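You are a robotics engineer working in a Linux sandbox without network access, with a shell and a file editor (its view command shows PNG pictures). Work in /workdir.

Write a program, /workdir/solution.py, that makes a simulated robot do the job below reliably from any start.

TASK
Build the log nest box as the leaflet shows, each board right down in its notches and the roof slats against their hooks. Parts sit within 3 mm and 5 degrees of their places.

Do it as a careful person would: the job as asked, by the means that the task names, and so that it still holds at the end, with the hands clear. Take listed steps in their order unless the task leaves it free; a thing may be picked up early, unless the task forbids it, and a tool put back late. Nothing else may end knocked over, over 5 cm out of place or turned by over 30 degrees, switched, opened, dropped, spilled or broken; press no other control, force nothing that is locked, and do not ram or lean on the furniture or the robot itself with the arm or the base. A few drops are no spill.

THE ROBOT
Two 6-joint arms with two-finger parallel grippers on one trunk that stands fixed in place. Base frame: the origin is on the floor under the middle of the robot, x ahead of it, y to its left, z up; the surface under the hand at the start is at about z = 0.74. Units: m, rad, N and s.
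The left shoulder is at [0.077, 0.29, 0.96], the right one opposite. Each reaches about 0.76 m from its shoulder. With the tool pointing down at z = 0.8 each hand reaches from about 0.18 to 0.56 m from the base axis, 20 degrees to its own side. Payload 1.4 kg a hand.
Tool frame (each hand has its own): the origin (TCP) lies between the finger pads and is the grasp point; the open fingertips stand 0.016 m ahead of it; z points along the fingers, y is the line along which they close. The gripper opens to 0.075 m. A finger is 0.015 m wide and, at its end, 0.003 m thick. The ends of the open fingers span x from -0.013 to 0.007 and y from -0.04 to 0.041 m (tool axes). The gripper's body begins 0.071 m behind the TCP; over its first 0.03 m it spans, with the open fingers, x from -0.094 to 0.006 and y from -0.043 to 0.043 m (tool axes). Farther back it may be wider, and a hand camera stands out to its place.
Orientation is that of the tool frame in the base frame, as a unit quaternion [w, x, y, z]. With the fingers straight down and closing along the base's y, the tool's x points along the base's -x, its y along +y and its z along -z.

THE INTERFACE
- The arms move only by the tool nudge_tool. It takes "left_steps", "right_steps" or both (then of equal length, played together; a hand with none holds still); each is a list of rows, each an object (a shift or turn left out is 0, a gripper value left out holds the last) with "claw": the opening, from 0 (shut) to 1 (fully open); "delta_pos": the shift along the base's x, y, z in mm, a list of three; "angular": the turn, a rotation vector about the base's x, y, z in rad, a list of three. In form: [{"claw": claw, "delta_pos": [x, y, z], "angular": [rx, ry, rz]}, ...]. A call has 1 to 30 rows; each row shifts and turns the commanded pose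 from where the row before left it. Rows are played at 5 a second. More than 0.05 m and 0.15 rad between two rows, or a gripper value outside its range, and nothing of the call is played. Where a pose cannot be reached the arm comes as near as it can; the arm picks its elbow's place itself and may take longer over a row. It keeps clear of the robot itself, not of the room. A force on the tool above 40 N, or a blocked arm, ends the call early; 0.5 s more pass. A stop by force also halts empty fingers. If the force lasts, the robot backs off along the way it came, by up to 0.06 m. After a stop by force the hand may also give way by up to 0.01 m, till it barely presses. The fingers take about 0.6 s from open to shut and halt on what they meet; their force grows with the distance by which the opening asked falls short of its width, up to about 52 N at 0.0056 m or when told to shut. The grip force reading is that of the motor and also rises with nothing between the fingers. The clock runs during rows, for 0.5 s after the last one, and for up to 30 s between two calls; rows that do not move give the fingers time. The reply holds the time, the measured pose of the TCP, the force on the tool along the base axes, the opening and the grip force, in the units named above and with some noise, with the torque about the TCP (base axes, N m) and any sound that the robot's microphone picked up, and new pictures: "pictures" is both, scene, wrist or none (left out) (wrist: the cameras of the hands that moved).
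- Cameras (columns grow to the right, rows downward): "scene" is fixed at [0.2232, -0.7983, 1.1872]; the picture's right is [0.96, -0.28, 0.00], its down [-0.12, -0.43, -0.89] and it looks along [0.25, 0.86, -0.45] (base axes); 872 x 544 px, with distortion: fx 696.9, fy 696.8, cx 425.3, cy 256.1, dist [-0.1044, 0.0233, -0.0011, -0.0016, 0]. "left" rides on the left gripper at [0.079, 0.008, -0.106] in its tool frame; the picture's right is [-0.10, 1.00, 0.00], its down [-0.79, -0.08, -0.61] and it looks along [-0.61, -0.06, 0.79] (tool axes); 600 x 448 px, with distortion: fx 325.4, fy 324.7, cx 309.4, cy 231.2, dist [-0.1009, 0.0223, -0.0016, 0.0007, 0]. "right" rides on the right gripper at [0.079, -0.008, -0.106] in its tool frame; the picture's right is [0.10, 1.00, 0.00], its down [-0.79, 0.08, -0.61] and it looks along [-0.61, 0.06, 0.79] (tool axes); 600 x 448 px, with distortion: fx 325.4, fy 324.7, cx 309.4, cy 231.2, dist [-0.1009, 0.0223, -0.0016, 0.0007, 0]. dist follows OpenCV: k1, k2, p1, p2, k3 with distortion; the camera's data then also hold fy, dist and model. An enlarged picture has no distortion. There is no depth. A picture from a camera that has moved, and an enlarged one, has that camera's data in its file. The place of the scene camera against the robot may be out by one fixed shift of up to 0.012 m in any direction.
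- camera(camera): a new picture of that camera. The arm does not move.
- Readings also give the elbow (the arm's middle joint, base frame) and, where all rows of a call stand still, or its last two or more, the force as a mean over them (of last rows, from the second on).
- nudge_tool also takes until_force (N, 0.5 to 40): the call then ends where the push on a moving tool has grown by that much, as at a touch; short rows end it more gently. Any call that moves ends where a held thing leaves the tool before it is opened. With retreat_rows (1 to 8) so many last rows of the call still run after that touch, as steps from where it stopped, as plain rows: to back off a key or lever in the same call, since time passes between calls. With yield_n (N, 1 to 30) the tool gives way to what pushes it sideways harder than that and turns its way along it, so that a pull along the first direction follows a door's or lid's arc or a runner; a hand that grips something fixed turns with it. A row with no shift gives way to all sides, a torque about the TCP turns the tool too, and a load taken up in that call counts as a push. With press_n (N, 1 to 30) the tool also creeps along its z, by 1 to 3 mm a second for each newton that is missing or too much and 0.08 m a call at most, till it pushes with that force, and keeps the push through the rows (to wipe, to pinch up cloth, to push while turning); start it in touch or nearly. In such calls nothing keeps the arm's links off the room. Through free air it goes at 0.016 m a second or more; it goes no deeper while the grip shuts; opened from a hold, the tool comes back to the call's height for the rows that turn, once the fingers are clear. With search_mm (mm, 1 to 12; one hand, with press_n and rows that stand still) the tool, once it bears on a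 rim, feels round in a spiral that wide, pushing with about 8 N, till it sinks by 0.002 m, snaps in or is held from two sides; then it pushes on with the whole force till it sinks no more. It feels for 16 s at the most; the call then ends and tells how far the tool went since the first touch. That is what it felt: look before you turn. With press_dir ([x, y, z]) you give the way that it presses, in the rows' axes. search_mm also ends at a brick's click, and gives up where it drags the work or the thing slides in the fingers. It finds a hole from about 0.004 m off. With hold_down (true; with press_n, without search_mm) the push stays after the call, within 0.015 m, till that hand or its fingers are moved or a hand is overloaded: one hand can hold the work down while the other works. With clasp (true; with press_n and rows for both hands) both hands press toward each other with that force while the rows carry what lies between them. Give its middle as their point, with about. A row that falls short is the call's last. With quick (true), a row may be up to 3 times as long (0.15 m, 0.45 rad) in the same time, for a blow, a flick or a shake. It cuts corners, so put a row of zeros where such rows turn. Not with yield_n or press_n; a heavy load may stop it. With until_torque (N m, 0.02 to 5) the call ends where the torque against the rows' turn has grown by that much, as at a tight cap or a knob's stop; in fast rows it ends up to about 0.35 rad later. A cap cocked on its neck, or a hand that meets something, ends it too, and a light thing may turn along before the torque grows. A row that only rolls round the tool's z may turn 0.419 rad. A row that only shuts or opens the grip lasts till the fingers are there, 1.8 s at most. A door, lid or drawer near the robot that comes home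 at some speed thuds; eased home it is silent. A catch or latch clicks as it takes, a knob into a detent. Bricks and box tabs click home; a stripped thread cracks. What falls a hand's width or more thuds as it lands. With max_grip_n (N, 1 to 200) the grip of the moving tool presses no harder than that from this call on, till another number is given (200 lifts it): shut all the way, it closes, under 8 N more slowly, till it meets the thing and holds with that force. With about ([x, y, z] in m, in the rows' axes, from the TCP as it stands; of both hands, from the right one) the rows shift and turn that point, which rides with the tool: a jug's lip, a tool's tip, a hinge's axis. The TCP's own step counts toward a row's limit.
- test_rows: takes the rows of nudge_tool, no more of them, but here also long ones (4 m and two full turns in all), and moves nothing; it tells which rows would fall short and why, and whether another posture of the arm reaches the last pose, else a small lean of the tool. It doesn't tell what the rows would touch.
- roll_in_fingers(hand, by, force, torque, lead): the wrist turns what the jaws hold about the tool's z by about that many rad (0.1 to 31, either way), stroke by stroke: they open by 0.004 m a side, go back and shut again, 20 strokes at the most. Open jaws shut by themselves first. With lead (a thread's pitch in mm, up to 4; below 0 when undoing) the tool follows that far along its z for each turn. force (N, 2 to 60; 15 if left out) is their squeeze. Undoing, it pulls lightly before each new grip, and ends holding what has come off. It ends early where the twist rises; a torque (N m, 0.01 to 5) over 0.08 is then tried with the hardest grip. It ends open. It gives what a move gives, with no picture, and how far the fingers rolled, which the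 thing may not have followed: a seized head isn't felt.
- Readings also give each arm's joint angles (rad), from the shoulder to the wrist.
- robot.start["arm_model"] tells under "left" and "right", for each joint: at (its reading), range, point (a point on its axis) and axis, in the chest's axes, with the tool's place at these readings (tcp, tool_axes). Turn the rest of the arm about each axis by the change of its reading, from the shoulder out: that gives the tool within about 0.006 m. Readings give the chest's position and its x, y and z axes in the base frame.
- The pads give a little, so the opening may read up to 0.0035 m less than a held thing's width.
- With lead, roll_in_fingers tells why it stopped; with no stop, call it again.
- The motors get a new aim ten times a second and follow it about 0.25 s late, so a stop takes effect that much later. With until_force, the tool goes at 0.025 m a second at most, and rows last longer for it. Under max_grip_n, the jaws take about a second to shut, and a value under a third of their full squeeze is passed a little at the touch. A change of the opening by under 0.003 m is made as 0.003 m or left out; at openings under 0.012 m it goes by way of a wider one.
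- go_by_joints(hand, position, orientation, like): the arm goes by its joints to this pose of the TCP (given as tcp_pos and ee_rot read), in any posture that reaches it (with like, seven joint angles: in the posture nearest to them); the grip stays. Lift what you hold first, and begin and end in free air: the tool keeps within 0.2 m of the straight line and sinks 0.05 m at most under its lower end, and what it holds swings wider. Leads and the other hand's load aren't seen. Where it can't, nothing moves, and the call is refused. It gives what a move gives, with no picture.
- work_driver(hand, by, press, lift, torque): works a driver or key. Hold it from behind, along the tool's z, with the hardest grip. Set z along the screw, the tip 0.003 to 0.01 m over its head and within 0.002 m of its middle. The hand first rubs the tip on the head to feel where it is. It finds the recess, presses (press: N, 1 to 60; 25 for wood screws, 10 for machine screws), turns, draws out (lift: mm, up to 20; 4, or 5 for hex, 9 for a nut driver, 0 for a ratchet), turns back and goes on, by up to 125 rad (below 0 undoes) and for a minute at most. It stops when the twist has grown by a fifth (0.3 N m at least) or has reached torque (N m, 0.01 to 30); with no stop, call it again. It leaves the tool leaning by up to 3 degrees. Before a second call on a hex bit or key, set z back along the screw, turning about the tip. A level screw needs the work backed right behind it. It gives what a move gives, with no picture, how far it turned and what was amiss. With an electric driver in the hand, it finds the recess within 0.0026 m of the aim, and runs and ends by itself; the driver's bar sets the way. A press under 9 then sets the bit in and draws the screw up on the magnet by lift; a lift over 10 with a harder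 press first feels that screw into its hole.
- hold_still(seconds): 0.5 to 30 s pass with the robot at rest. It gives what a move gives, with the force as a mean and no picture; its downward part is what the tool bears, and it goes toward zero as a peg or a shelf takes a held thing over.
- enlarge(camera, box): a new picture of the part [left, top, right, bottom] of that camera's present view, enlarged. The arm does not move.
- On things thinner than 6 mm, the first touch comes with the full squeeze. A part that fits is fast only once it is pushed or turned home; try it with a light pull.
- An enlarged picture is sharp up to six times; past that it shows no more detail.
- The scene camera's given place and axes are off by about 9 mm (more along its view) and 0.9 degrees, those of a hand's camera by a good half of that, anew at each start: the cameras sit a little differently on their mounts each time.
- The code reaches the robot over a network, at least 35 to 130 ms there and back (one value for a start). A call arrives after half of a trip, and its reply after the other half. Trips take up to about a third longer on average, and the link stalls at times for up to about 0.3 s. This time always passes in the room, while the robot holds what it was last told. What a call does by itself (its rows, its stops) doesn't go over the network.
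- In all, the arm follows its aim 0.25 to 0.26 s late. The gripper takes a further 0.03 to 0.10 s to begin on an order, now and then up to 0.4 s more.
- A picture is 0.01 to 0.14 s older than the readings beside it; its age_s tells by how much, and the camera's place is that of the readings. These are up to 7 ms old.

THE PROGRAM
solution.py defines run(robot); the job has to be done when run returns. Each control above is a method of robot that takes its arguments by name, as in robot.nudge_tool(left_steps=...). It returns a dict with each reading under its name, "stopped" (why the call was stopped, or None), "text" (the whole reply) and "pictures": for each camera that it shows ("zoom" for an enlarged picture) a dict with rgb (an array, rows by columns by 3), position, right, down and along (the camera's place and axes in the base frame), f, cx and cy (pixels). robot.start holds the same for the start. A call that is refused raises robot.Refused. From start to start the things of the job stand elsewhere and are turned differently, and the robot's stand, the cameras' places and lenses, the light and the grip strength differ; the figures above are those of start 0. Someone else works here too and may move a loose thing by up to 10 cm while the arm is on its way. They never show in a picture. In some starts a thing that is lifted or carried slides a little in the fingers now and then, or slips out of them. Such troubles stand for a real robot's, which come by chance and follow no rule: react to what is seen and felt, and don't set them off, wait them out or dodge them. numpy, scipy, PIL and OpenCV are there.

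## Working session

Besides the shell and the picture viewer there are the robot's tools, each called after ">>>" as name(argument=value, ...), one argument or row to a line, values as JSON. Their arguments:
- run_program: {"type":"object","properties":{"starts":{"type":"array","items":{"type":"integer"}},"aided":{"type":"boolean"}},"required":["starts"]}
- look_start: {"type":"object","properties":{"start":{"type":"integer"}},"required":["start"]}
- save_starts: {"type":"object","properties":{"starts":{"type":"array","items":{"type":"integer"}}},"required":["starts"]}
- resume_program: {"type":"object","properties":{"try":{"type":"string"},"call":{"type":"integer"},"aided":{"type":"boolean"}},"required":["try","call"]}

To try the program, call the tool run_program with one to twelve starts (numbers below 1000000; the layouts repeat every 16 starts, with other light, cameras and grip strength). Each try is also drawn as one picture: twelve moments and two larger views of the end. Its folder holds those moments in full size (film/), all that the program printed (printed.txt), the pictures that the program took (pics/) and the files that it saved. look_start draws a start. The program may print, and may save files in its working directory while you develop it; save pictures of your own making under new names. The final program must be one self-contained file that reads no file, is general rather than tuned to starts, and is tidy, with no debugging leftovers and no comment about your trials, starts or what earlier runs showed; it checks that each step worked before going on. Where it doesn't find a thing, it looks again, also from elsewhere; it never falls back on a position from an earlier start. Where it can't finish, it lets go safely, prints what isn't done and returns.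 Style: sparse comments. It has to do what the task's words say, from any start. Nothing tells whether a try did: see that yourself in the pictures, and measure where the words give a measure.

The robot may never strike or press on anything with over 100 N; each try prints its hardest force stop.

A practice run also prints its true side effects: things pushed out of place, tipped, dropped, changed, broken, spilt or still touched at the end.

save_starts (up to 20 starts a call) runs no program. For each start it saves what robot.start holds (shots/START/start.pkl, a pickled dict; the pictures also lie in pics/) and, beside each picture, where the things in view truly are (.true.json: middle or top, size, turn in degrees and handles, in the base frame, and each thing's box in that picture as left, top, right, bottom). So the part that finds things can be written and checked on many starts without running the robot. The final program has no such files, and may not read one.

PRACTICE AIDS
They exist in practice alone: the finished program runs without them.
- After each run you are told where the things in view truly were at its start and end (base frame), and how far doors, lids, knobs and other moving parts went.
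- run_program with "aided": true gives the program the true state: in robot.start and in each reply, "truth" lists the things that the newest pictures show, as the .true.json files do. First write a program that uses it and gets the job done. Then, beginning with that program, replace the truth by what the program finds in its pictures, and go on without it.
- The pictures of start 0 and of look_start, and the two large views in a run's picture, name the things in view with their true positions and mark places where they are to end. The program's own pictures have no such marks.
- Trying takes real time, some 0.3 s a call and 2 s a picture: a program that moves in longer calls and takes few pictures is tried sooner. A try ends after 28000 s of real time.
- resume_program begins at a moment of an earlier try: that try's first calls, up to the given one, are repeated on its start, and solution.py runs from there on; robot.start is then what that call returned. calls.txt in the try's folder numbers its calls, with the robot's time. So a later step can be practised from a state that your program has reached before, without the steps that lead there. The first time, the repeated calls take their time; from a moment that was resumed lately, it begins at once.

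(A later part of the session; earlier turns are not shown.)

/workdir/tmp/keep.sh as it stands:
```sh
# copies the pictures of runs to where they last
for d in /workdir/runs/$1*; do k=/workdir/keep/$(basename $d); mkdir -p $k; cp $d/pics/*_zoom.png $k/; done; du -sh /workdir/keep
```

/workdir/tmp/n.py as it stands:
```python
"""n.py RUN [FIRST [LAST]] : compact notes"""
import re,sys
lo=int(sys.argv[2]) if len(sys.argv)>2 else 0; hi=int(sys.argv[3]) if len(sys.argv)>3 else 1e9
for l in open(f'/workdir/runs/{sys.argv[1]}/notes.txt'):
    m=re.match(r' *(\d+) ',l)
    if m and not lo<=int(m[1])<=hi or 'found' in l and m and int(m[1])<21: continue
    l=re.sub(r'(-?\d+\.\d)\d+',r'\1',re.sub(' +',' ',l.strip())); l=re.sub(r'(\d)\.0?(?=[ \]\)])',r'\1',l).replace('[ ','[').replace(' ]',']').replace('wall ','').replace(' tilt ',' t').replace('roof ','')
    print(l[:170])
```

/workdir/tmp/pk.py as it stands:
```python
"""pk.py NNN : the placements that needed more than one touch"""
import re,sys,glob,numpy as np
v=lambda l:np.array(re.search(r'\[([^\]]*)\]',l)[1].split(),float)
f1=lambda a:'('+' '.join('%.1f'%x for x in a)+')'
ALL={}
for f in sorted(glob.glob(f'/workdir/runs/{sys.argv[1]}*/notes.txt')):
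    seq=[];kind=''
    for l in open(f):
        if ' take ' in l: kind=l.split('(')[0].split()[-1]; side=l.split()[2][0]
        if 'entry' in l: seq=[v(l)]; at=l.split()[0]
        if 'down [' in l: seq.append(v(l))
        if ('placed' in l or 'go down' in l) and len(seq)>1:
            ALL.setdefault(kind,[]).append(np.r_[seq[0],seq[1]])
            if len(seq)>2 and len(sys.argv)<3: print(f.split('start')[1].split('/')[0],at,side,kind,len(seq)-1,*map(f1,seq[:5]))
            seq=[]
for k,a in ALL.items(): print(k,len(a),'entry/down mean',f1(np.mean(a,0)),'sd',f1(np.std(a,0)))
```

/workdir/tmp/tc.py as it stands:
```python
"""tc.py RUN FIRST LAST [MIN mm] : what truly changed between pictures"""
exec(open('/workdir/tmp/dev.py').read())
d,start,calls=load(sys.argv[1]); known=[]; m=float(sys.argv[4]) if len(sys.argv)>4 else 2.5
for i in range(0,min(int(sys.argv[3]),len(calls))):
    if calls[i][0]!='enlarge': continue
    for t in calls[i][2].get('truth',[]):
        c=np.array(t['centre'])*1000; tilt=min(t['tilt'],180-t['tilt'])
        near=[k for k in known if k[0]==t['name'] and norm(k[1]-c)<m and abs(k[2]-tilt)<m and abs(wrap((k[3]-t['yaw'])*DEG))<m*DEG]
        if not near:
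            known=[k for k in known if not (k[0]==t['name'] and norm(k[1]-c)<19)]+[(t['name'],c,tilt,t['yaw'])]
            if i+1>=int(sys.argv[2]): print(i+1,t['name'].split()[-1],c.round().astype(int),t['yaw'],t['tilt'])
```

```bash
cd /workdir && sh tmp/keep.sh 039; cp -r src tmp/src_039; python tmp/fin.py 039 | cut -c1-150; python tmp/pk.py 039 | grep -v " slat [23] " | cut -c1-200; grep -c CLIPPED runs/039*/notes.txt | grep -v ":0"; grep -c REACH runs/039*/notes.txt | grep -v ":0"; python tmp/n.py 039_start82 500 660 | grep -v "outlook\|watch \|line " | cut -c1-170 | tail -52
```

```text
4.9G	/workdir/keep
start82 15 boards 1.3 max 4.5 (0.3 1.0 -0.4) (-0.2 0.5 -0.4) (-0.1 -0.3 0.1) (-0.6 -0.3 0.1) (-0.3 -0.9 4.4) | bel -0.5 0.6 -0.5 -0.1 (-0.9 0.3 1.2)
start89 15 boards 1.2 max 1.2 (-0.4 0.4 -0.4) (-0.8 0.8 -0.4) (-0.4 -0.2 0.0) (-0.4 -0.4 0.2) (0.0 -0.1 0.2) | bel -0.4 -0.1 -0.2 -0.3 (0.0 0.2 1.3)
start90 15 boards 1.3 max 1.3 (0.0 -0.0 -0.4) (0.0 -1.0 -0.4) (1.0 -0.1 -0.1) (0.0 -0.1 -0.1) (0.0 -0.1 0.2) | bel 1.3 0.1 -0.1 -0.8 (-0.3 0.0 1.5)
start91 15 boards 1.5 max 1.5 (0.2 -0.1 -0.4) (-1.3 -0.1 -0.4) (-0.1 -0.2 -0.0) (-0.6 -0.4 0.1) (-0.1 -0.3 0.3) | bel -0.6 0.4 -0.6 0.7 (-0.3 -0.5 1.2
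start92 15 boards 1.7 max 1.7 (0.4 0.8 -0.4) (1.1 0.8 -0.4) (0.4 -0.9 0.5) (0.8 0.6 -0.6) (-0.5 1.0 -0.6) | bel 1.0 0.3 0.0 -0.3 (-0.8 0.1 1.3)
start93 15 boards 1.3 max 1.3 (-1.0 -0.1 -0.4) (1.0 0.1 -0.4) (0.8 -0.3 0.1) (0.8 -0.3 0.1) (0.8 0.0 0.1) | bel 0.2 0.4 0.6 -0.9 (-0.3 -0.6 1.5)
start94 15 boards 1.8 max 1.8 (0.5 -0.1 -0.4) (-0.5 -1.1 -0.4) (-1.6 -0.1 -0.1) (-0.4 -0.1 -0.1) (-1.4 -0.1 0.2) | bel -0.5 -0.7 -0.4 -0.4 (0.4 0.3 1.
start95 15 boards 1.3 max 2.0 (0.8 -0.4 -0.4) (-0.3 -0.8 -0.4) (-0.2 -0.7 0.3) (-2.0 0.2 -0.3) (-1.7 -0.3 0.3) | bel -0.7 -0.2 -0.6 -0.1 (0.7 0.4 1.5)
start96 15 boards 1.7 max 1.7 (0.7 0.9 -0.4) (1.2 0.9 -0.4) (0.4 0.7 -0.7) (-1.0 -0.9 0.7) (0.2 0.8 -0.4) | bel 0.3 0.8 -1.2 0.1 (0.3 -0.3 1.4)
start97 15 boards 1.1 max 1.4 (0.6 0.0 -0.4) (0.1 -0.1 -0.4) (-1.1 0.0 -0.1) (-0.1 -0.2 0.0) (-1.4 0.1 0.1) | bel -0.2 -0.1 0.7 -1.1 (-0.3 0.8 1.6)
start98 15 boards 1.1 max 2.2 (-1.1 0.1 -0.4) (0.2 -0.5 -0.4) (1.8 0.1 -0.2) (-0.0 -0.5 0.2) (2.2 -0.3 0.3) | bel -1.3 0.7 -0.9 1.5 (0.0 -0.5 1.2)
start99 15 boards 1.0 max 1.1 (-0.4 0.6 -0.4) (0.7 0.3 -0.4) (-1.0 -0.5 0.2) (-0.9 -0.0 -0.1) (1.0 0.4 -0.2) | bel -0.5 -0.6 1.0 0.9 (0.3 -0.2 1.3)
92 494 r ridge 2 (0.2 0.6 32.6) (0.3 -1.0 9.8) (-0.1 0.3 1.4)
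93 420 r gable 7 (0.4 -1.6 27.4) (2.1 -2.4 23.9) (-1.1 6.5 23.7) (0.4 2.4 23.0) (3.1 -4.7 23.5)
93 505 r gable 7 (-3.0 0.3 31.8) (-0.3 0.7 12.5) (-0.0 0.7 12.5) (2.0 0.7 12.8) (1.1 0.6 12.9)
94 524 l ridge 2 (1.3 0.7 34.1) (-0.2 0.1 2.3) (0.2 -0.1 1.4)
95 314 l gable 2 (0.9 0.9 33.3) (1.1 0.3 2.0) (-1.2 0.1 0.9)
96 251 l board 4 (3.4 0.7 33.0) (-3.0 0.5 13.2) (2.3 -0.1 12.8) (-0.8 0.2 2.5) (-0.8 -0.1 1.5)
97 529 l ridge 2 (1.3 0.3 33.1) (0.5 1.8 4.7) (-0.3 -0.1 2.0)
98 552 r ridge 3 (-1.0 1.2 31.1) (0.3 -1.9 10.1) (1.2 -0.1 8.6) (-0.1 0.1 1.2)
board 120 entry/down mean (-0.3 0.1 32.1 0.0 0.0 0.8) sd (1.1 1.2 2.6 0.4 0.3 1.2)
gable 26 entry/down mean (-0.2 0.0 31.4 0.0 -0.1 2.4) sd (1.4 1.3 2.1 0.6 0.6 4.8)
slat 48 entry/down mean (0.4 0.4 32.3 1.0 -0.2 1.1) sd (1.5 2.8 3.1 0.9 1.4 0.9)
ridge 12 entry/down mean (-0.3 -0.2 30.0 -0.0 -0.1 3.2) sd (1.6 1.3 3.3 0.3 0.8 3.1)
506 inspect [420 0 750] left (442 62.5 873.4 | -82.1 t30.6)
509 inspect [420 -280 750] right (446.1 -307.7 867.9 | 142.2 t21)
512 choose slat 7 1.4
514 take right slat (378.8 -203.5 750.1 | 178.5 t0.4) tool (359.7 -203.1 765.3 | 178.4 t20.1) moved [0 0 -0.2]
518 gap 37 [1.6 -0.7 2.2] [0 0.1 -0]
523 hover True [-1.4 -2 43.1]
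526 entry True [1.9 -1.7 34.9]
537 down [1.8 1.2 0.5] [0.2 -0.2 0.1] play [0.1 1]
541 down [1.6 -0 0.4] [-0.2 -0.2 -0] play [0.2 1.3]
545 placed [-0.2 0.9 0.4] [-0.1 -0 -0.3] 0 (424.2 -61.5 749.6 | 96.9 t0)
545 choose slat 7 2.0
547 take right slat (436.7 -338.2 754.1 | 172.3 t0.1) tool (413.3 -335.1 768.5 | 172.4 t38) moved [-0 -0 -0]
551 gap 37 [0.2 0.5 -0.7] [-0.2 0 -0.1]
554 refind slat (431.9 -116.7 893.3 | 6.4 t35.3) 4 27.6 0.6 [0 0 0]
554 refind slat (427.4 -116.6 893.2 | 6.9 t35.4) 6.2 23.3 0.6 [-4.5 0 -0]
555 hover True [1.1 0 47.8]
558 entry True [-2 5 28.1]
568 down [1.2 -0.3 1.5] [0.8 -0.5 -0.4] play [-0.2 0.1]
571 refind slat (432 -118.1 895.3 | 6.6 t37.5) 10.9 36.1 0.6 [0.2 -1.5 2]
571 refind slat (435.9 -116.3 893.3 | 6.5 t35.3) 12.2 25.5 0.6 [4 0.3 0]
572 placed [-1.5 -0.1 1.1] [-0.3 -0 -0] 0 (424.2 -61 749.6 | 97 t0)
572 inspect [432 -116.6 893.2] right (436.1 -158.3 995.2 | 95.4 t23.6)
575 choose ridge 8 0.0
577 take right ridge (265.2 -57.5 750.6 | -97.6 t0.4) tool (262.8 -73.7 792.7 | -97.5 t10) moved [0 0 0]
580 gap 41.3 [-0.1 -0.2 0.1] [0.1 -0 0]
585 hover True [-2.6 3.9 43.9]
588 entry True [0.7 -3.5 28]
596 wriggle 0 [-0.1 0.6 10.3 0.5 -0.6 0]
597 wriggle 2 [-0 2.2 10.5 1 -0.8 1.6]
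598 wriggle -2 [-0.2 0.4 10.1 0.8 -0.8 -1]
599 wriggle 3 [0.1 -1 6.5 0.4 -0.7 2.1]
600 wriggle -3 [-0.1 -0.4 2.8 0.5 -0.1 -1.7]
603 down [0.2 -0.4 1] [0.3 0 0.2] play [-1.4 -0.1]
603 square [-1.8 0.2 -0]
604 square [-1.8 0.2 -0]
609 placed [-1.1 -0.1 1] [-0.2 0 -0.6] 0 (423.7 -61.7 749.6 | 96.4 t0)
609 inspect [427 -91.4 899.5] right (426.4 -125.6 1009.9 | 129.2 t17.5)
612 inspect [420.3 -31.8 899.5] right (426.7 -65 1008.5 | 101.2 t19.2)
614 end [0.5 -1.4 0.7] [-0.1 -1.5 0.6] [-1.7 0.3 0.9] [1.6 0.4 0.6] [-2.5 0 0.8] [0.4 0.5 0.7] [-1.1 -0.3 1]
617 take left slat (419 -5.2 893.4 | 6.2 t34.1) tool (507.1 13.8 907.3 | -168.2 t35.4) moved [-0.1 -0 0]
622 tap 1.2 2.2 [0 -4.6 -4.1]
624 tap 0.9 1.8 [-0 -2.4 -3]
626 tap 0.4 1.8 [-0.1 0.6 -0.2]
630 take right slat (431.4 -117.8 893.1 | 6 t35.4) tool (521.6 -118 906.6 | -179.8 t36.6) moved [-0.1 -0.1 -0.1]
634 tap 0.7 1.7 [0.5 4.6 -5.4]
638 take left slat (423.1 -36 914.9 | 6.3 t34.7) tool (511.2 -16.7 928.6 | -168 t36) moved [-0 -0 0]
643 tap 1.6 1.8 [0.6 -2.8 -3.2]
645 tap 1.3 1.4 [0.2 -0.5 -0.8]
647 tap 0.6 1.2 [0.1 -1.3 -1.4]
648 inspect [427.1 -90.9 899.5] left (429.6 -38.1 1016.7 | -101 t25.7)
650 inspect [420.3 -31.3 899.5] left (412.9 1.5 1016.7 | -125.9 t16.8)
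652 end [0 -1.2 0.7] [-0.8 -1.3 0.5] [-0.4 0.8 0.5] [0.5 -0.3 0.9] [-0.4 0.5 0.4] [-0.1 0.1 1.1] [-0.8 0.3 1.1]
```

```bash
cd /workdir && ls && wc -l src/*.py && python tmp/tc.py 039_start82 545 653
```

```text
build.py
keep
pics
runs
shots
solution.py
src
start0
tmp
   186 src/a_kin.py
   180 src/b_shapes.py
   307 src/c_vision.py
    73 src/d_belief.py
   208 src/e_arm.py
   301 src/f_bench.py
   315 src/g_plan.py
   663 src/h_build.py
  2233 total
```

```bash
cd /workdir && cat src/h_build.py
```

```text
# ---------------------------------------------------------------- the job

ENTRY, JUT, PATIENCE, SIDEWAYS = 0.032, 0.0016, 14, (0, 1, 3, 4, 5)
LOOKOUTS = [(0.30, 0.12, 0.97, -25, 0), (0.42, 0.16, 0.97, -40, -10), (0.44, 0.36, 0.97, 20, -10), (0.26, 0.36, 0.97, 0, 0)]
REST = (0.22, 0.5, 0.97, 45, 0)
SPOTS = [np.array([x, y, MAT]) for x in (0.27, 0.42, 0.57) for y in np.arange(-0.42, 0.43, 0.14)]
NEARBY = np.array(list(itertools.product(np.arange(-3, 4) * 0.7 * MM, repeat=2)))


def stance(arm, x, y, z, yaw, lean):
    return level(x, arm.sign * y, z, arm.sign * yaw * DEG) @ DOWN @ turn(Y * lean * DEG)


def misfit(part, slot):
    """How a part on the floor is off its slot, in the slot's axes, and the twin pose that it is nearest to."""
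    errors = [difference(inv(slot.local) @ part.local @ twin, np.eye(4)) for twin in part.shape.twins]
    k = np.argmin([norm(e[3:]) for e in errors])
    return errors[k], part.shape.twins[k]


def unseated(part):
    error = misfit(part, part.slot)[0]
    return norm(error[:3]) > 0.005 or norm(error[3:]) > 4 * DEG


@contextlib.contextmanager
def attempt(arm, tool):
    """Makes the arm reluctant to go for this tool pose again if what follows fails."""
    try:
        yield
    except Slipped:
        arm.setbacks.append(tool)
        raise


class Builder:
    def __init__(self, robot):
        self.robot, self.bench = robot, Bench(robot)
        self.arms, self.belief, self.look = self.bench.arms, self.bench.belief, self.bench.look

    @property
    def floor(self):
        return max((p for p in self.bench.parts if p.shape is FLOOR), key=lambda p: p.trust, default=None)

    def sitting(self, slot):
        return next((p for p in self.bench.parts if p.slot is slot), None)

    def open_slots(self):
        return [slot for slot in SLOTS if not self.sitting(slot)]

    def loose(self, *shapes):
        return [p for p in self.bench.parts if p.shape in (shapes or PICKUPS) and not p.slot and p.trust > 15]

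    def obstacles(self, *apart):
        return [p for p in self.bench.parts if not isinstance(p.parent, Arm) and p not in apart]

    def walls(self):
        return [self.floor] + [p for p in self.bench.parts if p.slot and p.shape is not SLAT]

    def coming(self, shape, stages=9):
        """What will have been added to the house, within so many stages, before a part of this shape has its turn."""
        slots = list(itertools.takewhile(lambda s: s.shape is not shape, self.open_slots())) if self.floor else []
        return [Body(s.shape, self.floor.T @ s.local) for s in slots if s.stage < slots[0].stage + stages and shape is not FLOOR]

    # ------------------------------------------------------------ going and looking

    def travel(self, arm, goal, gap=None):
        hand, other = make_hand(round(max(arm.gap, gap or 0) / MM)), self.bench.other(arm)
        obstacles = self.obstacles() + other.bodies(other.T) + [other.held] * bool(other.held)
        stopped = arm.move(*find_route(arm, goal, hand, obstacles, self.bench.inland), gap=gap)
        if arm.held:
            self.belief.blur(arm.held, scatter((2, 0.1, 2), (0.3, 3, 0.2)))
            self.check_hold(arm)
        if stopped:
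            raise Slipped(f"the {arm.side} arm was stopped: {stopped}")

    def park(self, arm):
        if norm(arm.T[:3, 3] - stance(arm, *REST)[:3, 3]) > 0.03:
            self.travel(arm, stance(arm, *REST))

    def make_way(self, arm, *places):
        """Parks the other arm unless it is well to its own side of these places."""
        other = self.bench.other(arm)
        if any(other.sign * (other.T[1, 3] - T[1, 3]) < 0.22 for T in places):
            self.park(other)

    def watch(self, arm, part):
        """Looks at a part that one hand works on with the other hand's camera, which shows what the first cannot: depth."""
        other, points = self.bench.other(arm), apply(part.T, part.shape.corners)
        tool = find_outlook(other, points, self.obstacles() + arm.bodies(arm.T))
        if tool is None:
            return False
        if norm(tool - other.T) > 0:
            if DEBUG: DEBUG('  outlook', tool)
            try:
                self.travel(other, tool, 0.075)
            except Slipped:
                other.setbacks.append(tool)
                return False
        before = part.T
        seen = self.bench.watch(other, part)
        if DEBUG: DEBUG('  watch', seen, difference(inv(before) @ part.T, np.eye(4)) / np.repeat([MM, DEG], 3))
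        return seen

    def survey(self):
        for arm in self.arms:
            self.look(arm, fingers=True)
        for arm in self.arms:
            self.park(self.bench.other(arm))
            for lookout in LOOKOUTS:
                with contextlib.suppress(Slipped):
                    self.travel(arm, stance(arm, *lookout))
                self.look(arm, search=True, fingers=True)
        self.bench.prune()
        self.bench.last_lost = np.array([0.6, 0, MAT])
        if DEBUG: DEBUG('survey', *[s.name for s in self.bench.missing()])

    def inspect(self, spot):
        """Looks at a spot from close by with the hand that is better placed for it."""
        for distance in (0.23, 0.33):
            views = [find_vantage(arm, spot, distance, self.obstacles()) + (arm,) for arm in self.arms]
            _, tool, arm = min(views, key=lambda v: v[0] + 3 * bool(v[2].held))
            if DEBUG: DEBUG('inspect', spot / MM, arm.side, tool)
            if tool is not None:
                self.park(self.bench.other(arm))
                self.travel(arm, tool, None if arm.held else 0.075)
                self.look(arm, search=True)
                return

    def search(self):
        """Looks over the table until no part is missing, beginning where one was lost."""
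        first, self.bench.last_lost = self.bench.last_lost, None
        spots = SPOTS if first is None else [np.r_[first[:2], MAT]] + sorted(SPOTS, key=lambda s: norm(s - first))
        for spot in spots:
            if not self.bench.missing():
                break
            self.inspect(spot)
        self.bench.prune()
        self.bench.last_lost = None

    # ------------------------------------------------------------ taking and letting go

    def check_hold(self, arm):
        if arm.gap < arm.width - 0.005:
            part, arm.held = arm.held, None
            self.bench.forget(part)
            raise Slipped(f"a {part.shape.name} slipped out of the {arm.side} hand")

    def reach(self, hold, part, away):
        """Goes to a part, looks at it once more, and sets the fingers at it. Returns the tool's goal."""
        arm, grasp, twin = hold
        planned = part.T @ twin @ grasp.tool
        with attempt(arm, planned):
            self.travel(arm, away(planned, HOVER), grasp.opening)
        tool = planned
        for _ in range(3):
            seen = self.look(arm, focus=part)
            before, tool = tool, part.T @ twin @ grasp.tool
            if part not in seen or norm((tool - before)[:3, 3]) < 0.003:
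                break
        if DEBUG: DEBUG('take', arm.side, part.shape.name, part.T, 'tool', tool, 'moved', difference(tool, planned)[:3] / MM)
        with attempt(arm, tool):
            if part not in seen:
                raise Slipped(f"the {part.shape.name} is not where it was")
        if norm(difference(tool, planned)[:3]) > 0.012:
            raise Slipped(f"the {part.shape.name} has moved")
        arm.glide(away(tool, 0.03), away(tool, 0.011))
        for gain in (1.0, 0.8):
            if arm.miss(tool) > 0.0012:
                arm.allow_for_lag(gain)
                arm.glide(tool)
        return tool

    def grasp(self, hold, part, away):
        arm, grasp, twin = hold
        tool = self.reach(hold, part, away)
        with attempt(arm, tool):
            error = difference(inv(arm.T) @ part.T @ twin, inv(grasp.tool))
            if arm.miss(tool) < 0.005:
                arm.grip(0)
            if DEBUG: DEBUG('  gap', arm.gap / MM, error[:3] / MM, error[3:] / DEG)
            if not -0.004 < arm.gap - grasp.width < 0.003:
                arm.grip(grasp.opening)
                arm.glide(away(tool, HOVER))
                raise Slipped(f"the fingers missed the {part.shape.name}")
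        local = nudged(inv(grasp.tool), error * [1, 0, 1, 0.3, 1, 0])
        self.bench.attach(part, arm, local, scatter((1.5, 0.3, 1.5), (1, 1.5, 0.4)))
        arm.held, arm.width, part.doubts, part.slot = part, arm.gap, 0, None

    def take(self, hold, part):
        self.make_way(hold.arm, part.T)
        self.grasp(hold, part, raised)
        hold.arm.glide(raised(hold.arm.T, HOVER + 0.002))
        self.check_hold(hold.arm)

    def meeting(self, giver, part, local, gap, places):
        """Plans to pass a part on, given each arm's costs of placing it."""
        taker, shape = self.bench.other(giver), part.shape
        costs = closeness(shape, local, gap) + hold_costs(shape, places)[self.arms.index(taker)]
        if np.isinf(costs).all():
            return np.inf, None, None
        return find_meeting(giver, taker, shape, local, costs, self.obstacles(part), self.bench.peril)

    def hand_over(self, giver, tool, hold):
        part = giver.held
        self.make_way(giver, tool)
        with attempt(giver, tool):
            self.travel(giver, tool)
            self.look(giver)
            self.grasp(hold, part, backed)
        giver.held = None
        giver.grip(giver.width + 0.009)
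        giver.glide(backed(giver.T, 1.5 * HOVER))
        self.belief.blur(part, scatter((2, 0.1, 2), (0.3, 3, 0.2)))
        self.park(giver)

    def release(self, arm, parent, margin, covariance):
        part, arm.held = arm.held, None
        self.bench.attach(part, parent, inv(parent.T) @ part.T if parent else part.T, covariance)
        arm.grip(arm.width + margin)
        arm.glide(raised(arm.T, HOVER))
        return part

    def set_down(self, arm, T):
        """Stands what the hand holds on the mat."""
        self.make_way(arm, T)
        with attempt(arm, T @ inv(arm.held.local)):
            self.travel(arm, raised(T @ inv(arm.held.local), HOVER))
        self.look(arm)
        tool = T @ inv(arm.held.local)
        arm.glide(raised(tool, 0.015))
        arm.glide(raised(tool, -0.003), step=0.006)
        self.check_hold(arm)
        part = self.release(arm, None, 0.016, scatter((4, 4, 2), (1.5, 1.5, 2)))
        self.look(arm)
        if DEBUG: DEBUG('set down', part.T, T)

    def put_aside(self, arm):
        """Lays what the hand holds on a free part of the mat, if it can within reach of both hands."""
        part, other, obstacles = arm.held, self.bench.other(arm), self.obstacles() + self.coming(arm.held.shape)
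        sites = sites_on_mat(np.arange(0.3, 0.53, 0.025), np.arange(-0.35, 0.36, 0.025), np.arange(0, 360, 20))
        poses = (sites[:, None, None] @ np.array(part.shape.rests)[:, None] @ part.shape.twins).reshape(-1, 4, 4)
        tools = poses @ inv(part.local)
        costs = strain(arm, tools, 0.008) + 4 * (tools[:, 2, 2] + 1) + 5 * np.abs(poses[:, 1, 3]) + 2 * self.bench.peril(poses)
        poses, tools, costs = (a[np.isfinite(costs)] for a in (poses, tools, costs))
        costs += 6 * (1 - self.bench.bare(part, poses))
        some = np.flatnonzero(clearance(part.shape, poses, obstacles) > 0.015)
        if not len(some):
            raise Slipped(f"there is no room to lay the {part.shape.name} down")
        some = some[np.argsort(costs[some])]
        some = np.r_[some[:300], RANDOM.permutation(some[300:])[:300]]
        costs[some] += np.minimum(crowding(arm, arm.width + 0.02, tools[some], obstacles, MAT - 0.006), HOPELESS)
        some = some[np.argsort(costs[some])[:30]]
        costs[some] += [min(grasp_costs(other, part.shape, T, obstacles).min(), 4) for T in poses[some]]
        self.set_down(arm, poses[some[costs[some].argmin()]])

    def shoves(self, part):
        """The ways to push a part, each with its cost and that of taking the part afterwards."""
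        shape, obstacles = part.shape, self.obstacles(part)
        for side, table in SHOVES.items():
            starts = np.array([grasp_costs(arm, shape, part.T, self.obstacles(), table) for arm in self.arms])
            for (k, twin), way in itertools.product(enumerate(shape.twins), (0.03, 0.05, 0.075, 0.1, 0.14)):
                path = np.array([pushed(part.T @ twin, side, w) @ part.T for w in np.linspace(0, way, 5)])
                room = clearance(shape, path, obstacles)
                if np.isinf(starts[:, k]).all() or room.min() < min(room[0], 0) - 0.004:
                    continue
                stuck = 12 + 150 * max(0.25 - norm((path[-1] - self.floor.T)[:2, 3]), 0)
                after = min(grasp_costs(arm, shape, path[-1], bodies, PICKUPS).min() + more
                            for arm in self.arms for bodies, more in ((obstacles, 0), ([], stuck)))
                after += 20 * way + 2000 * max(0.01 - self.bench.inland(path[-1] @ shape.twins @ shift(0.07)).min(), 0)
                for arm, costs in zip(self.arms, starts[:, k]):
                    best = {shape: [table[shape][g] for g in np.argsort(costs)[:30]]}
                    costs = np.sort(costs)[:30] + sum(0.3 * grasp_costs(arm, shape, T, obstacles, best)[k] for T in path[2::2])
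                    yield after + costs.min(), Hold(arm, best[shape][costs.argmin()], twin), part, side, way

    def shove(self, parts):
        """Pushes one of some parts that are hemmed in to where it can be taken, or at least away from the house."""
        options = [option for part in parts for option in self.shoves(part) if option[0] < 2 * HOPELESS]
        if not options:
            raise Slipped(f"no {parts[0].shape.name} can be taken")
        _, hold, part, side, way = min(options, key=lambda option: option[0])
        if DEBUG: DEBUG('shove', _, side, way)
        arm = hold.arm
        self.make_way(arm, part.T)
        tool = self.reach(hold, part, raised)
        T, far = part.T @ hold.twin, way + clearance(arm.hand.shape, [tool], [part])[0]
        arm.glide(*[pushed(T, side, w) @ tool for w in np.linspace(0, far, 5)], step=0.008)
        arm.glide(raised(pushed(T, side, far - 0.008) @ tool, HOVER))
        self.bench.attach(part, None, pushed(T, side, way) @ part.T, scatter((8, 8, 0.5), (0.5, 0.5, 7)))
        self.look(arm)

    def site_floor(self):
        """Moves the floor to where both arms can build on it, unless it lies well enough."""
        floor = self.floor
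        sites = sites_on_mat(np.arange(0.27, 0.5, 0.01), np.arange(-0.12, 0.13, 0.01), np.arange(0, 180, 7.5))
        clutter = 1500 * (1 - np.concatenate([self.bench.bare(floor, some) for some in np.array_split(sites, 20)]))
        some = np.argsort(clutter + RANDOM.uniform(0, 3, len(sites)))[:400]
        some = some[clearance(FLOOR, sites[some], self.obstacles(floor)) > 0.008]
        sites = np.concatenate([[floor.T], sites[some]])
        picks = [grasp_costs(arm, FLOOR, floor.T, self.obstacles(floor)) for arm in self.arms]
< truncated lines 303-388 >
...in(arm, tool(0), -0.004)):
                raise Slipped(f"the {part.shape.name} cannot be set in as it is held")
            if height:
                arm.allow_for_lag(0.8)
                arm.glide(tool(height))
        for heights in ((28, 26, 24, 22), (19, 17), (14, 12)):
            arm.line_up(tool(0), heights)

    def wriggle(self, arm, tool):
        """Lowers the held part lightly. For as long as it stands on a rim, twists it to and fro and steers it to its place."""
        local = arm.held.local
        for angle in (0, 2, -2, 3, -3, 3, -3, 4, -4):
            stopped = arm.glide(tool @ local @ turn(Z * angle * DEG) @ inv(local), step=0.02 if angle else 0.006)
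            off = (arm.held.T - tool @ local)[:3, 3]
            if DEBUG: DEBUG('  wriggle', angle, difference(inv(tool @ local) @ arm.held.T, np.eye(4)) / np.repeat([MM, DEG], 3))
            if stopped or off[2] < 0.006 or norm(off[:2]) > 0.006:
                break
            arm.trim[:2] -= 0.6 * off[:2]

    def press_home(self, arm, slot, tool):
        """Lowers the held part. Where it catches on a rim, eases it up and tries a little to the side."""
        part, misses, engaged, aside = arm.held, [], 0, (0, 0)
        while len(misses) < 7:
            if part.shape is not SLAT:
                self.wriggle(arm, tool(0, aside))
            arm.glide(tool(-0.004 if part.shape is SLAT else -0.007, aside), step=0.006)
            self.look_after_touch(arm, part, slot)
            off = difference(inv(tool(0) @ part.local) @ part.T, np.eye(4))
            if DEBUG: DEBUG('  down', off[:3] / MM, off[3:] / DEG, 'play', (inv(self.floor.T @ slot.local) @ self.seat(slot))[:2, 3] / MM)
            height = off[2] + 0.05 * abs(off[4])
            engaged += height < 0.0065
            if self.floor.doubts or norm(off[:2]) > 0.007:
                break
            if engaged > 2 or height < 0.003 and (part.shape is not SLAT or abs(off[0] - 0.5 * MM) < 1.2 * MM):
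                return
            misses.append(off[:2])
            aside = min(NEARBY, key=lambda a: (norm(a) / 0.0015) ** 2 + sum(2.5 * 0.5 ** (norm(a - m) / MM) ** 2 for m in misses))
            arm.allow_for_lag(0.9, SIDEWAYS)
            arm.glide(*[tool(height + 0.01, aside)] * 2, step=0.008)
        arm.allow_for_lag(0.5, SIDEWAYS)
        arm.glide(raised(arm.T, HOVER - min(height, 0.02)))
        raise Slipped(f"the {part.shape.name} would not go down")

    def square(self, arm, slot):
        """Draws the house upright, within the play of its notches, by the part that is still held."""
        lean, start = (arm.held.T - self.floor.T @ slot.local)[:3, 3] * [1, 1, 0], arm.T
        arm.allow_for_lag(0, SIDEWAYS)
        for push in (0.0015, 0.003, 0.0045):
            if norm(lean) > 0.0008 and (lean + (arm.T - start)[:3, 3]) @ lean > 0.0002 * norm(lean):
                if DEBUG: DEBUG('  square', lean @ (self.floor.T @ slot.local)[:3, :3] / MM)
                arm.glide(pose(-lean * (1 + push / norm(lean)) - 0.002 * Z) @ start)

    def place(self, arm, slot):
        part = arm.held
        twin = part.shape.twins[self.placing_costs(arm, slot).argmin()]
        aim = shift(y=slot.spare) @ twin @ shift(-0.5 * MM if part.shape is SLAT else 0.2 * MM)

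        def tool(height, aside=(0, 0)):
            return raised(self.seat(slot) @ aim @ shift(*aside) @ inv(part.local), height)

        self.make_way(arm, tool(0))
        with attempt(arm, tool(0)):
            self.approach(arm, tool)
            self.press_home(arm, slot, tool)
        if part.shape is SLAT:
            self.release(arm, self.floor, 0.009, scatter((1.2, 3, 1.2), 1.2, slot.local))
            part.correct(np.r_[-misfit(part, slot)[0][1] * slot.local[:3, 1], 0, 0, 0])
        else:
            self.square(arm, slot)
            self.release(arm, self.floor, 0.016, scatter(1.2, 1.2))
        self.look_after_touch(arm, part, slot)
        if DEBUG: DEBUG('  placed', misfit(part, slot)[0][:3] / MM, misfit(part, slot)[0][3:] / DEG, part.doubts, self.floor.T)
        if part.shape is SLAT and not part.doubts and 0.0026 < abs(misfit(part, slot)[0][0]) < 0.015:
            self.tap(part, slot)
            self.look_after_touch(arm, part, slot)
        self.verify(part, slot)

    def tap(self, part, slot):
        """Pushes in the end of a slat that sticks out, a little at a time."""
        error, twin = misfit(part, slot)
        twin = twin @ SLAT.twins[int(error[0] > 0)]
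        costs = np.sum([[grasp_costs(arm, SLAT, part.T @ twin @ shift(way), obstacles, SHOVES[0])[0] for arm in self.arms]
                        for way, obstacles in ((0, self.obstacles()), (0.008, self.walls()))], 0)
        part.taps += 1
        if np.isinf(costs.min()):
            return
        a, g = np.unravel_index(costs.argmin(), costs.shape)
        arm, toward = self.arms[a], (part.T @ twin)[:3, 0]
        self.make_way(arm, part.T)
        tool = self.reach(Hold(arm, SHOVES[0][SLAT][g], twin), part, raised)
        way = clearance(arm.hand.shape, [tool], [part])[0] - 0.002
        for _ in range(10):
            tool = pose(way * toward) @ tool
            arm.allow_for_lag(0.8)
            arm.glide(tool, step=0.004)
            self.belief.blur(part, scatter((1.5, 0.2, 0.1), 0.1, part.local))
            arm.flex(0.3, 0.1)
            self.look(arm)
            left = (self.floor.T @ slot.local - part.T)[:3, 3] @ toward
            if DEBUG: DEBUG('  tap', left / MM, clearance(arm.hand.shape, [arm.T], [part])[0] / MM, difference(arm.T, tool)[:3] @ (part.T @ twin)[:3, :3] / MM)
            if left < 0.0008:
                break
            way = min(0.7 * left, 0.0015)
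        arm.glide(pose(-0.006 * toward) @ tool, raised(pose(-0.008 * toward) @ tool, HOVER))

    def choose(self, slots, parts):
        """The next slot to fill, the part for it, and each arm's costs of picking and placing it."""
        shape, stage, floor = slots[0].shape, slots[0].stage, self.floor
        slots = [s for k, s in enumerate(slots) if s.stage == stage or s.shape is shape and k < len(parts)]
        picks = [np.array([grasp_costs(arm, shape, p.T, self.obstacles(p), PICKUPS) for p in parts]) for arm in self.arms]
        places = [np.array([grasp_costs(arm, shape, floor.T @ s.local, self.walls()) if s.stage == stage
                            else reach_costs(arm, shape, floor.T @ s.local) for s in slots]) for arm in self.arms]
        near = np.array([max(0.4 - norm(p.T[:2, 3] - floor.T[:2, 3]), 0) + 9 * (p.parent is floor) for p in parts])
        costs = transfer_costs([c.min(1) for c in picks], [c.min(1) for c in places])
        due = np.array([s.stage == stage for s in slots])
        dread = np.outer(near, [2 * s.stage - 20 for s in slots]) + 9 * HOPELESS * (costs >= HOPELESS) * due
        pairs = [(i, j) for i, j in zip(*linear_sum_assignment(costs + dread)) if due[j] and costs[i, j] < HOPELESS]
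        if not pairs:
            return None
        i, j = max(pairs, key=lambda pair: near[pair[0]])
        if DEBUG: DEBUG('choose', shape.name, stage, costs[i, j])
        return slots[j], parts[i], [c[i] for c in picks], [c[j].min(0) for c in places]

    def fill(self, slot, part, picks, places):
        """Takes a part so that it can go straight to its slot, or else to the other hand."""
        grasps, picks, count = PICKUPS[part.shape], np.array(picks), len(GRASPS[part.shape])
        onward = np.full(picks.shape[::2], 5 * HANDOVER)
        onward[:, :count] = np.minimum(places, 4 * HANDOVER)
        for a, g in zip(*np.unravel_index(np.argsort(picks.min(1), None)[:60], onward.shape)):
            if picks[a, :, g].min() + HANDOVER + 1 < (picks.min(1) + onward).min():
                meeting = self.meeting(self.arms[a], part, inv(grasps[g].tool), grasps[g].width, places)
                onward[a, g] = min(onward[a, g], HANDOVER + 0.5 * meeting[0])
        costs = picks + onward[:, None]
        a, twin, g = np.unravel_index(costs.argmin(), costs.shape)
        self.take(Hold(self.arms[a], grasps[g], part.shape.twins[twin]), part)
        self.deliver(self.arms[a], [slot])

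    def deliver(self, arm, slots):
        """Fits the held part into one of these slots if this hold will do; else passes it on, or lays it down."""
        part = arm.held
        slots = [s for s in slots if s.shape is part.shape]
        if slots:
            costs = [self.placing_costs(arm, s).min() for s in slots]
            places = [np.min([grasp_costs(a, part.shape, self.floor.T @ s.local, self.walls()) for s in slots], (0, 1))
                      for a in self.arms if min(costs) > HANDOVER]
            if min(costs) < np.min(places, initial=HOPELESS) + HANDOVER + 1:
                return self.place(arm, slots[np.argmin(costs)])
            self.look(arm)
            _, tool, hold = self.meeting(arm, part, part.local, arm.gap, places)
            if hold:
                return self.hand_over(arm, tool, hold)
        self.put_aside(arm)

    def remove(self, part):
        """Takes a part in the easiest way and lays it down where there is room."""
        costs = np.array([grasp_costs(arm, part.shape, part.T, self.obstacles(part), PICKUPS) for arm in self.arms])
        if np.isinf(costs.min()):
            return self.shove([part])
        a, twin, g = np.unravel_index(costs.argmin(), costs.shape)
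        self.take(Hold(self.arms[a], PICKUPS[part.shape][g], part.shape.twins[twin]), part)
        self.put_aside(self.arms[a])

    def threatened(self, part):
        """Whether the growing house is about to put a part out of reach."""
        coming = self.coming(part.shape, 1)
        if not coming or norm(part.T[:2, 3] - self.floor.T[:2, 3]) > 0.24:
            return False
        now, later = (np.min([grasp_costs(arm, part.shape, part.T, self.obstacles(part) + more, PICKUPS) for arm in self.arms])
                      for more in ([], coming))
        return later > max(now + 0.5, 3.2)

    def fetch(self, slots, parts):
        urgent = next(filter(self.threatened, self.loose()), None)
        if DEBUG: urgent and DEBUG('rescue', urgent.shape.name)
        if urgent:
            return self.remove(urgent)
        for _ in range(2):
            choice = self.choose(slots, parts)
            if choice:
                return self.fill(*choice)
            self.inspect(RANDOM.choice(parts).T[:3, 3])
            if not self.floor or not set(parts) <= set(self.loose()):
                return
        self.shove(parts)

    def strays(self):
        """What lies on the house without a seat or over an empty one, topmost first."""
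        stage = min((s.stage for s in self.open_slots()), default=9)
        parts = [p for p in self.obstacles() if p.parent and (not p.slot or p.slot.stage > stage)]
        return sorted(parts, key=lambda p: (-KIT.index(p.shape), -p.T[2, 3]))

    def doubted(self):
        return [p for p in self.obstacles() if p.doubts and not self.bench.buried(p)]

    def step(self):
        for part in self.reseat():
            self.inspect(part.T[:3, 3])
            self.verify(part, part.slot)
        holding, slots, strays = [arm for arm in self.arms if arm.held], self.open_slots(), self.strays()
        if self.doubted():
            part = max(self.doubted(), key=lambda p: p.T[2, 3])
            self.inspect(part.T[:3, 3])
            if part.doubts > (3 if part.parent else 7):
                self.bench.forget(part)
        elif holding:
            self.deliver(holding[0], [s for s in slots if s.stage == slots[0].stage and self.floor and not strays])
        elif not slots:
            for part in self.jutting():
                self.tap(part, part.slot)
        elif self.bench.last_lost is not None:
            self.search()
        elif strays and (strays[1:] or strays[0].slot or strays[0].shape is not slots[0].shape):
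            self.remove(strays[0])
        elif not self.floor or not self.loose(slots[0].shape):
            self.search()
            if not self.floor or not self.loose(slots[0].shape):
                raise Slipped(f"no {slots[0].shape.name if self.floor else FLOOR.name} was found")
        elif len(self.bench.family(self.floor)) == 1 and norm(difference(self.floor.T, self.bench.site) * [1, 1, 1, 0.5, 0.5, 0.05]) > 0.012:
            self.site_floor()
        else:
            self.fetch(slots, strays or self.loose(slots[0].shape))

    def jutting(self):
        slats = [p for p in self.bench.parts if p.slot and p.shape is SLAT]
        return [p for p in slats if abs(misfit(p, p.slot)[0][0]) > JUT + 0.3 * MM * p.taps]

    def whole(self):
        """Whether every part is in its place, once the house has been looked over from two sides."""
        for side in (-1, 1):
            if not self.open_slots():
                for part in self.bench.family(self.floor):
                    if part.shape is SLAT and side < 0:
                        self.belief.blur(part, scatter((1, 0.3, 0.2), 0.1, part.local))
                self.inspect(apply(self.floor.T, [0.03 * side, 0, 0.15]))
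        if DEBUG: self.open_slots() or DEBUG('end', *[misfit(self.sitting(s), s)[0][:3] / MM for s in SLOTS[10:]])
        return not (self.open_slots() or self.jutting() or self.doubted() or any(unseated(self.sitting(s)) for s in SLOTS))

    def build(self):
        """Works on until the house is whole, or until many steps in a row have not brought it further."""
        fewest, patience = len(SLOTS), PATIENCE
        while patience:
            patience -= 1
            try:
                if self.whole():
                    return
                self.step()
            except Exception as trouble:
                if DEBUG: DEBUG('TROUBLE', trouble if isinstance(trouble, Slipped) else print('BUG') or traceback.format_exc())
                print(trouble)
            if len(self.open_slots()) < fewest:
                fewest, patience = len(self.open_slots()), PATIENCE

    def lower(self, arm):
        """Brings what the hand holds straight down onto whatever is under it."""
        height = lowest(arm.held.shape, arm.held.T) - MAT
        arm.glide(shift(z=-height) @ arm.T, step=0.006, until_force=15)
        self.release(arm, None, 0.016, ANYHOW)

    def wind_up(self):
        """Lays down what is still held, takes the hands away and tells what is left undone."""
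        for arm in sorted(self.arms, key=lambda a: bool(a.held)):
            for action in [self.put_aside] * 3 + [self.lower] + [self.park] * 2:
                    if arm.held or action == self.park:
                        action(arm)
        left = collections.Counter(slot.shape.name for slot in self.open_slots())
        print("Not in place: " + ", ".join(f"{n} {name}" for name, n in left.items()) if left else "The nest box is built.")


def run(robot):
    builder = Builder(robot)
    try:
        builder.survey()
        builder.build()
    finally:
        builder.wind_up()
```

```bash
cd /workdir && sed -n 300,392p src/h_build.py; cat tmp/tc.py; ls runs | tail -20; ls keep | tail
```

```text
        some = some[clearance(FLOOR, sites[some], self.obstacles(floor)) > 0.008]
        sites = np.concatenate([[floor.T], sites[some]])
        picks = [grasp_costs(arm, FLOOR, floor.T, self.obstacles(floor)) for arm in self.arms]
        places = [reach_costs(arm, FLOOR, sites) for arm in self.arms]
        ways = np.array([a[:, None] + b[:, None] for a, b in zip(picks, places)]).swapaxes(0, 1)
        askew = floor.T[2, 2] < math.cos(1.3 * DEG)
        costs = site_costs(self.arms, sites, self.loose()) + np.r_[20 * askew, 4 + clutter[some] + 0.5 * ways[1:].min((1, 2, 3, 4))]
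        best = costs.argmin()
        if DEBUG: DEBUG('sites', len(sites), floor.T, costs[0], sites[best], costs[best])
        if best:
            a, pick, place, g = np.unravel_index(ways[best].argmin(), ways[best].shape)
            self.take(Hold(self.arms[a], GRASPS[FLOOR][g], FLOOR.twins[pick]), floor)
            self.set_down(self.arms[a], sites[best] @ FLOOR.twins[place])
        self.bench.site = sites[best] @ FLOOR.twins[place] if best else floor.T

    # ------------------------------------------------------------ fitting parts into the house

    def supports(self, slot):
        """The two parts that a slot's part rests on."""
        return [p for p in self.bench.parts if p.slot and p.slot.stage == min(slot.stage - 1, 5)]

    def seat(self, slot):
        """The slot's pose, following the play in the notches of the parts under it."""
        moved = np.zeros((2, 3))
        for part in itertools.filterfalse(unseated, self.supports(slot)):
            due, found = (inv(slot.local) @ T for T in (part.slot.local, part.local @ misfit(part, part.slot)[1]))
            end = int(due[0, 3] > 0)
            joint = np.array([0.104 * end - 0.052, 0, -0.015 * (slot.shape is BOARD)])
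            moved[end] = apply(found @ inv(due), joint) - joint
        along, across = moved.mean(0)[:2] * [0.4 if slot.shape is SLAT else 1, 1]
        return self.floor.T @ slot.local @ level(along, across, 0, (moved[1, 1] - moved[0, 1]) / 0.104)

    def reseat(self):
        """Parts that were seen pressed out of their seats mostly fall back. Expects them there again, and returns them."""
        parts = [p for p in self.bench.parts if p.slot and unseated(p)]
        for part in parts:
            if DEBUG: DEBUG('  reseat', part.shape.name, part.slot.stage, misfit(part, part.slot)[0] / np.repeat([MM, DEG], 3))
            self.bench.attach(part, part.parent, part.slot.local, scatter(1.5, 1.5))
        return parts

    def look_after_touch(self, arm, part, slot):
        self.reseat()
        self.belief.blur(self.floor, scatter((0.7, 0.7, 0), (0, 0, 0.4)))
        self.belief.sway({p: min(p.local[2, 3] / 0.115, 1.2) for p in self.bench.family(self.floor)[1:]}, scatter((0.8, 0.8, 0), 0))
        for lower in self.supports(slot):
            self.belief.blur(lower, scatter((0.3, 0.4, 0.2), (0.8, 0.1, 0.2), lower.local))
        if arm.held:
            self.check_hold(arm)
            self.belief.blur(arm.held, scatter((1, 0.1, 1), (0.3, 1.5, 0.2)))
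        floor = self.floor
        arm.flex(1, 0.4)
        self.look(arm)
        if floor is not self.floor:
            raise Slipped("the floor is not where it was")
        self.watch(arm, part)

    def verify(self, part, slot):
        """Marks a part as fitted if it lies in its seat; looks again from elsewhere before saying that it does not."""
        for again in range(3):
            if again:
                self.belief.blur(part, scatter(2.5, 2))
                self.inspect(part.T[:3, 3] + RANDOM.uniform(-0.03, 0.03, 3))
            off = difference(inv(self.seat(slot)) @ part.T @ misfit(part, slot)[1], np.eye(4)) + [0, 0, 1.5 * MM, 0, 0, 0]
            if DEBUG: again and DEBUG('  again', off[:3] / MM, off[3:] / DEG, part.doubts)
            if not part.doubts and np.all(np.abs(off) < [0.003, 0.0025, 0.0037, 3.5 * DEG, 2 * DEG, 2 * DEG]):
                part.slot = slot
                return
        part.slot = None
        raise Slipped(f"the {part.shape.name} does not sit right")

    def placing_costs(self, arm, slot):
        """For each twin pose of the held part."""
        tools = self.floor.T @ slot.local @ arm.held.shape.twins @ inv(arm.held.local)
        return strain(arm, tools, -0.003) + np.minimum(crowding(arm, arm.width + 0.009, tools, self.walls(), least=0), 15)

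    def approach(self, arm, tool):
        """Brings the held part close over its seat, once both have been seen."""
        part, floor = arm.held, self.floor
        self.travel(arm, tool(HOVER))
        for height in (ENTRY, None):
            seen = part in self.look(arm)
            if height:
                self.belief.blur(part, scatter((3, 0.1, 3), (0.3, 3, 0.2)))
            seen |= self.watch(arm, part)
            self.check_hold(arm)
            if DEBUG: self.floor and DEBUG('  hover' if height else '  entry', seen, difference(inv(tool(0) @ part.local) @ part.T, np.eye(4))[:3] / MM)
            if not seen or floor.doubts or floor is not self.floor:
                raise Slipped(f"the {part.shape.name} or the house is not where it should be")
            if np.isinf(strain(arm, tool(0), -0.004)):
                raise Slipped(f"the {part.shape.name} cannot be set in as it is held")
            if height:
                arm.allow_for_lag(0.8)
                arm.glide(tool(height))
"""tc.py RUN FIRST LAST [MIN mm] : what truly changed between pictures"""
exec(open('/workdir/tmp/dev.py').read())
d,start,calls=load(sys.argv[1]); known=[]; m=float(sys.argv[4]) if len(sys.argv)>4 else 2.5
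for i in range(0,min(int(sys.argv[3]),len(calls))):
    if calls[i][0]!='enlarge': continue
    for t in calls[i][2].get('truth',[]):
        c=np.array(t['centre'])*1000; tilt=min(t['tilt'],180-t['tilt'])
        near=[k for k in known if k[0]==t['name'] and norm(k[1]-c)<m and abs(k[2]-tilt)<m and abs(wrap((k[3]-t['yaw'])*DEG))<m*DEG]
        if not near:
            known=[k for k in known if not (k[0]==t['name'] and norm(k[1]-c)<19)]+[(t['name'],c,tilt,t['yaw'])]
            if i+1>=int(sys.argv[2]): print(i+1,t['name'].split()[-1],c.round().astype(int),t['yaw'],t['tilt'])
035_start84
035_start85
035_start86
035_start87
035_start88
036_start78
037_start78
038_start78
039_start82
039_start89
039_start90
039_start91
039_start92
039_start93
039_start94
039_start95
039_start96
039_start97
039_start98
039_start99
039_start90
039_start91
039_start92
039_start93
039_start94
039_start95
039_start96
039_start97
039_start98
039_start99
```

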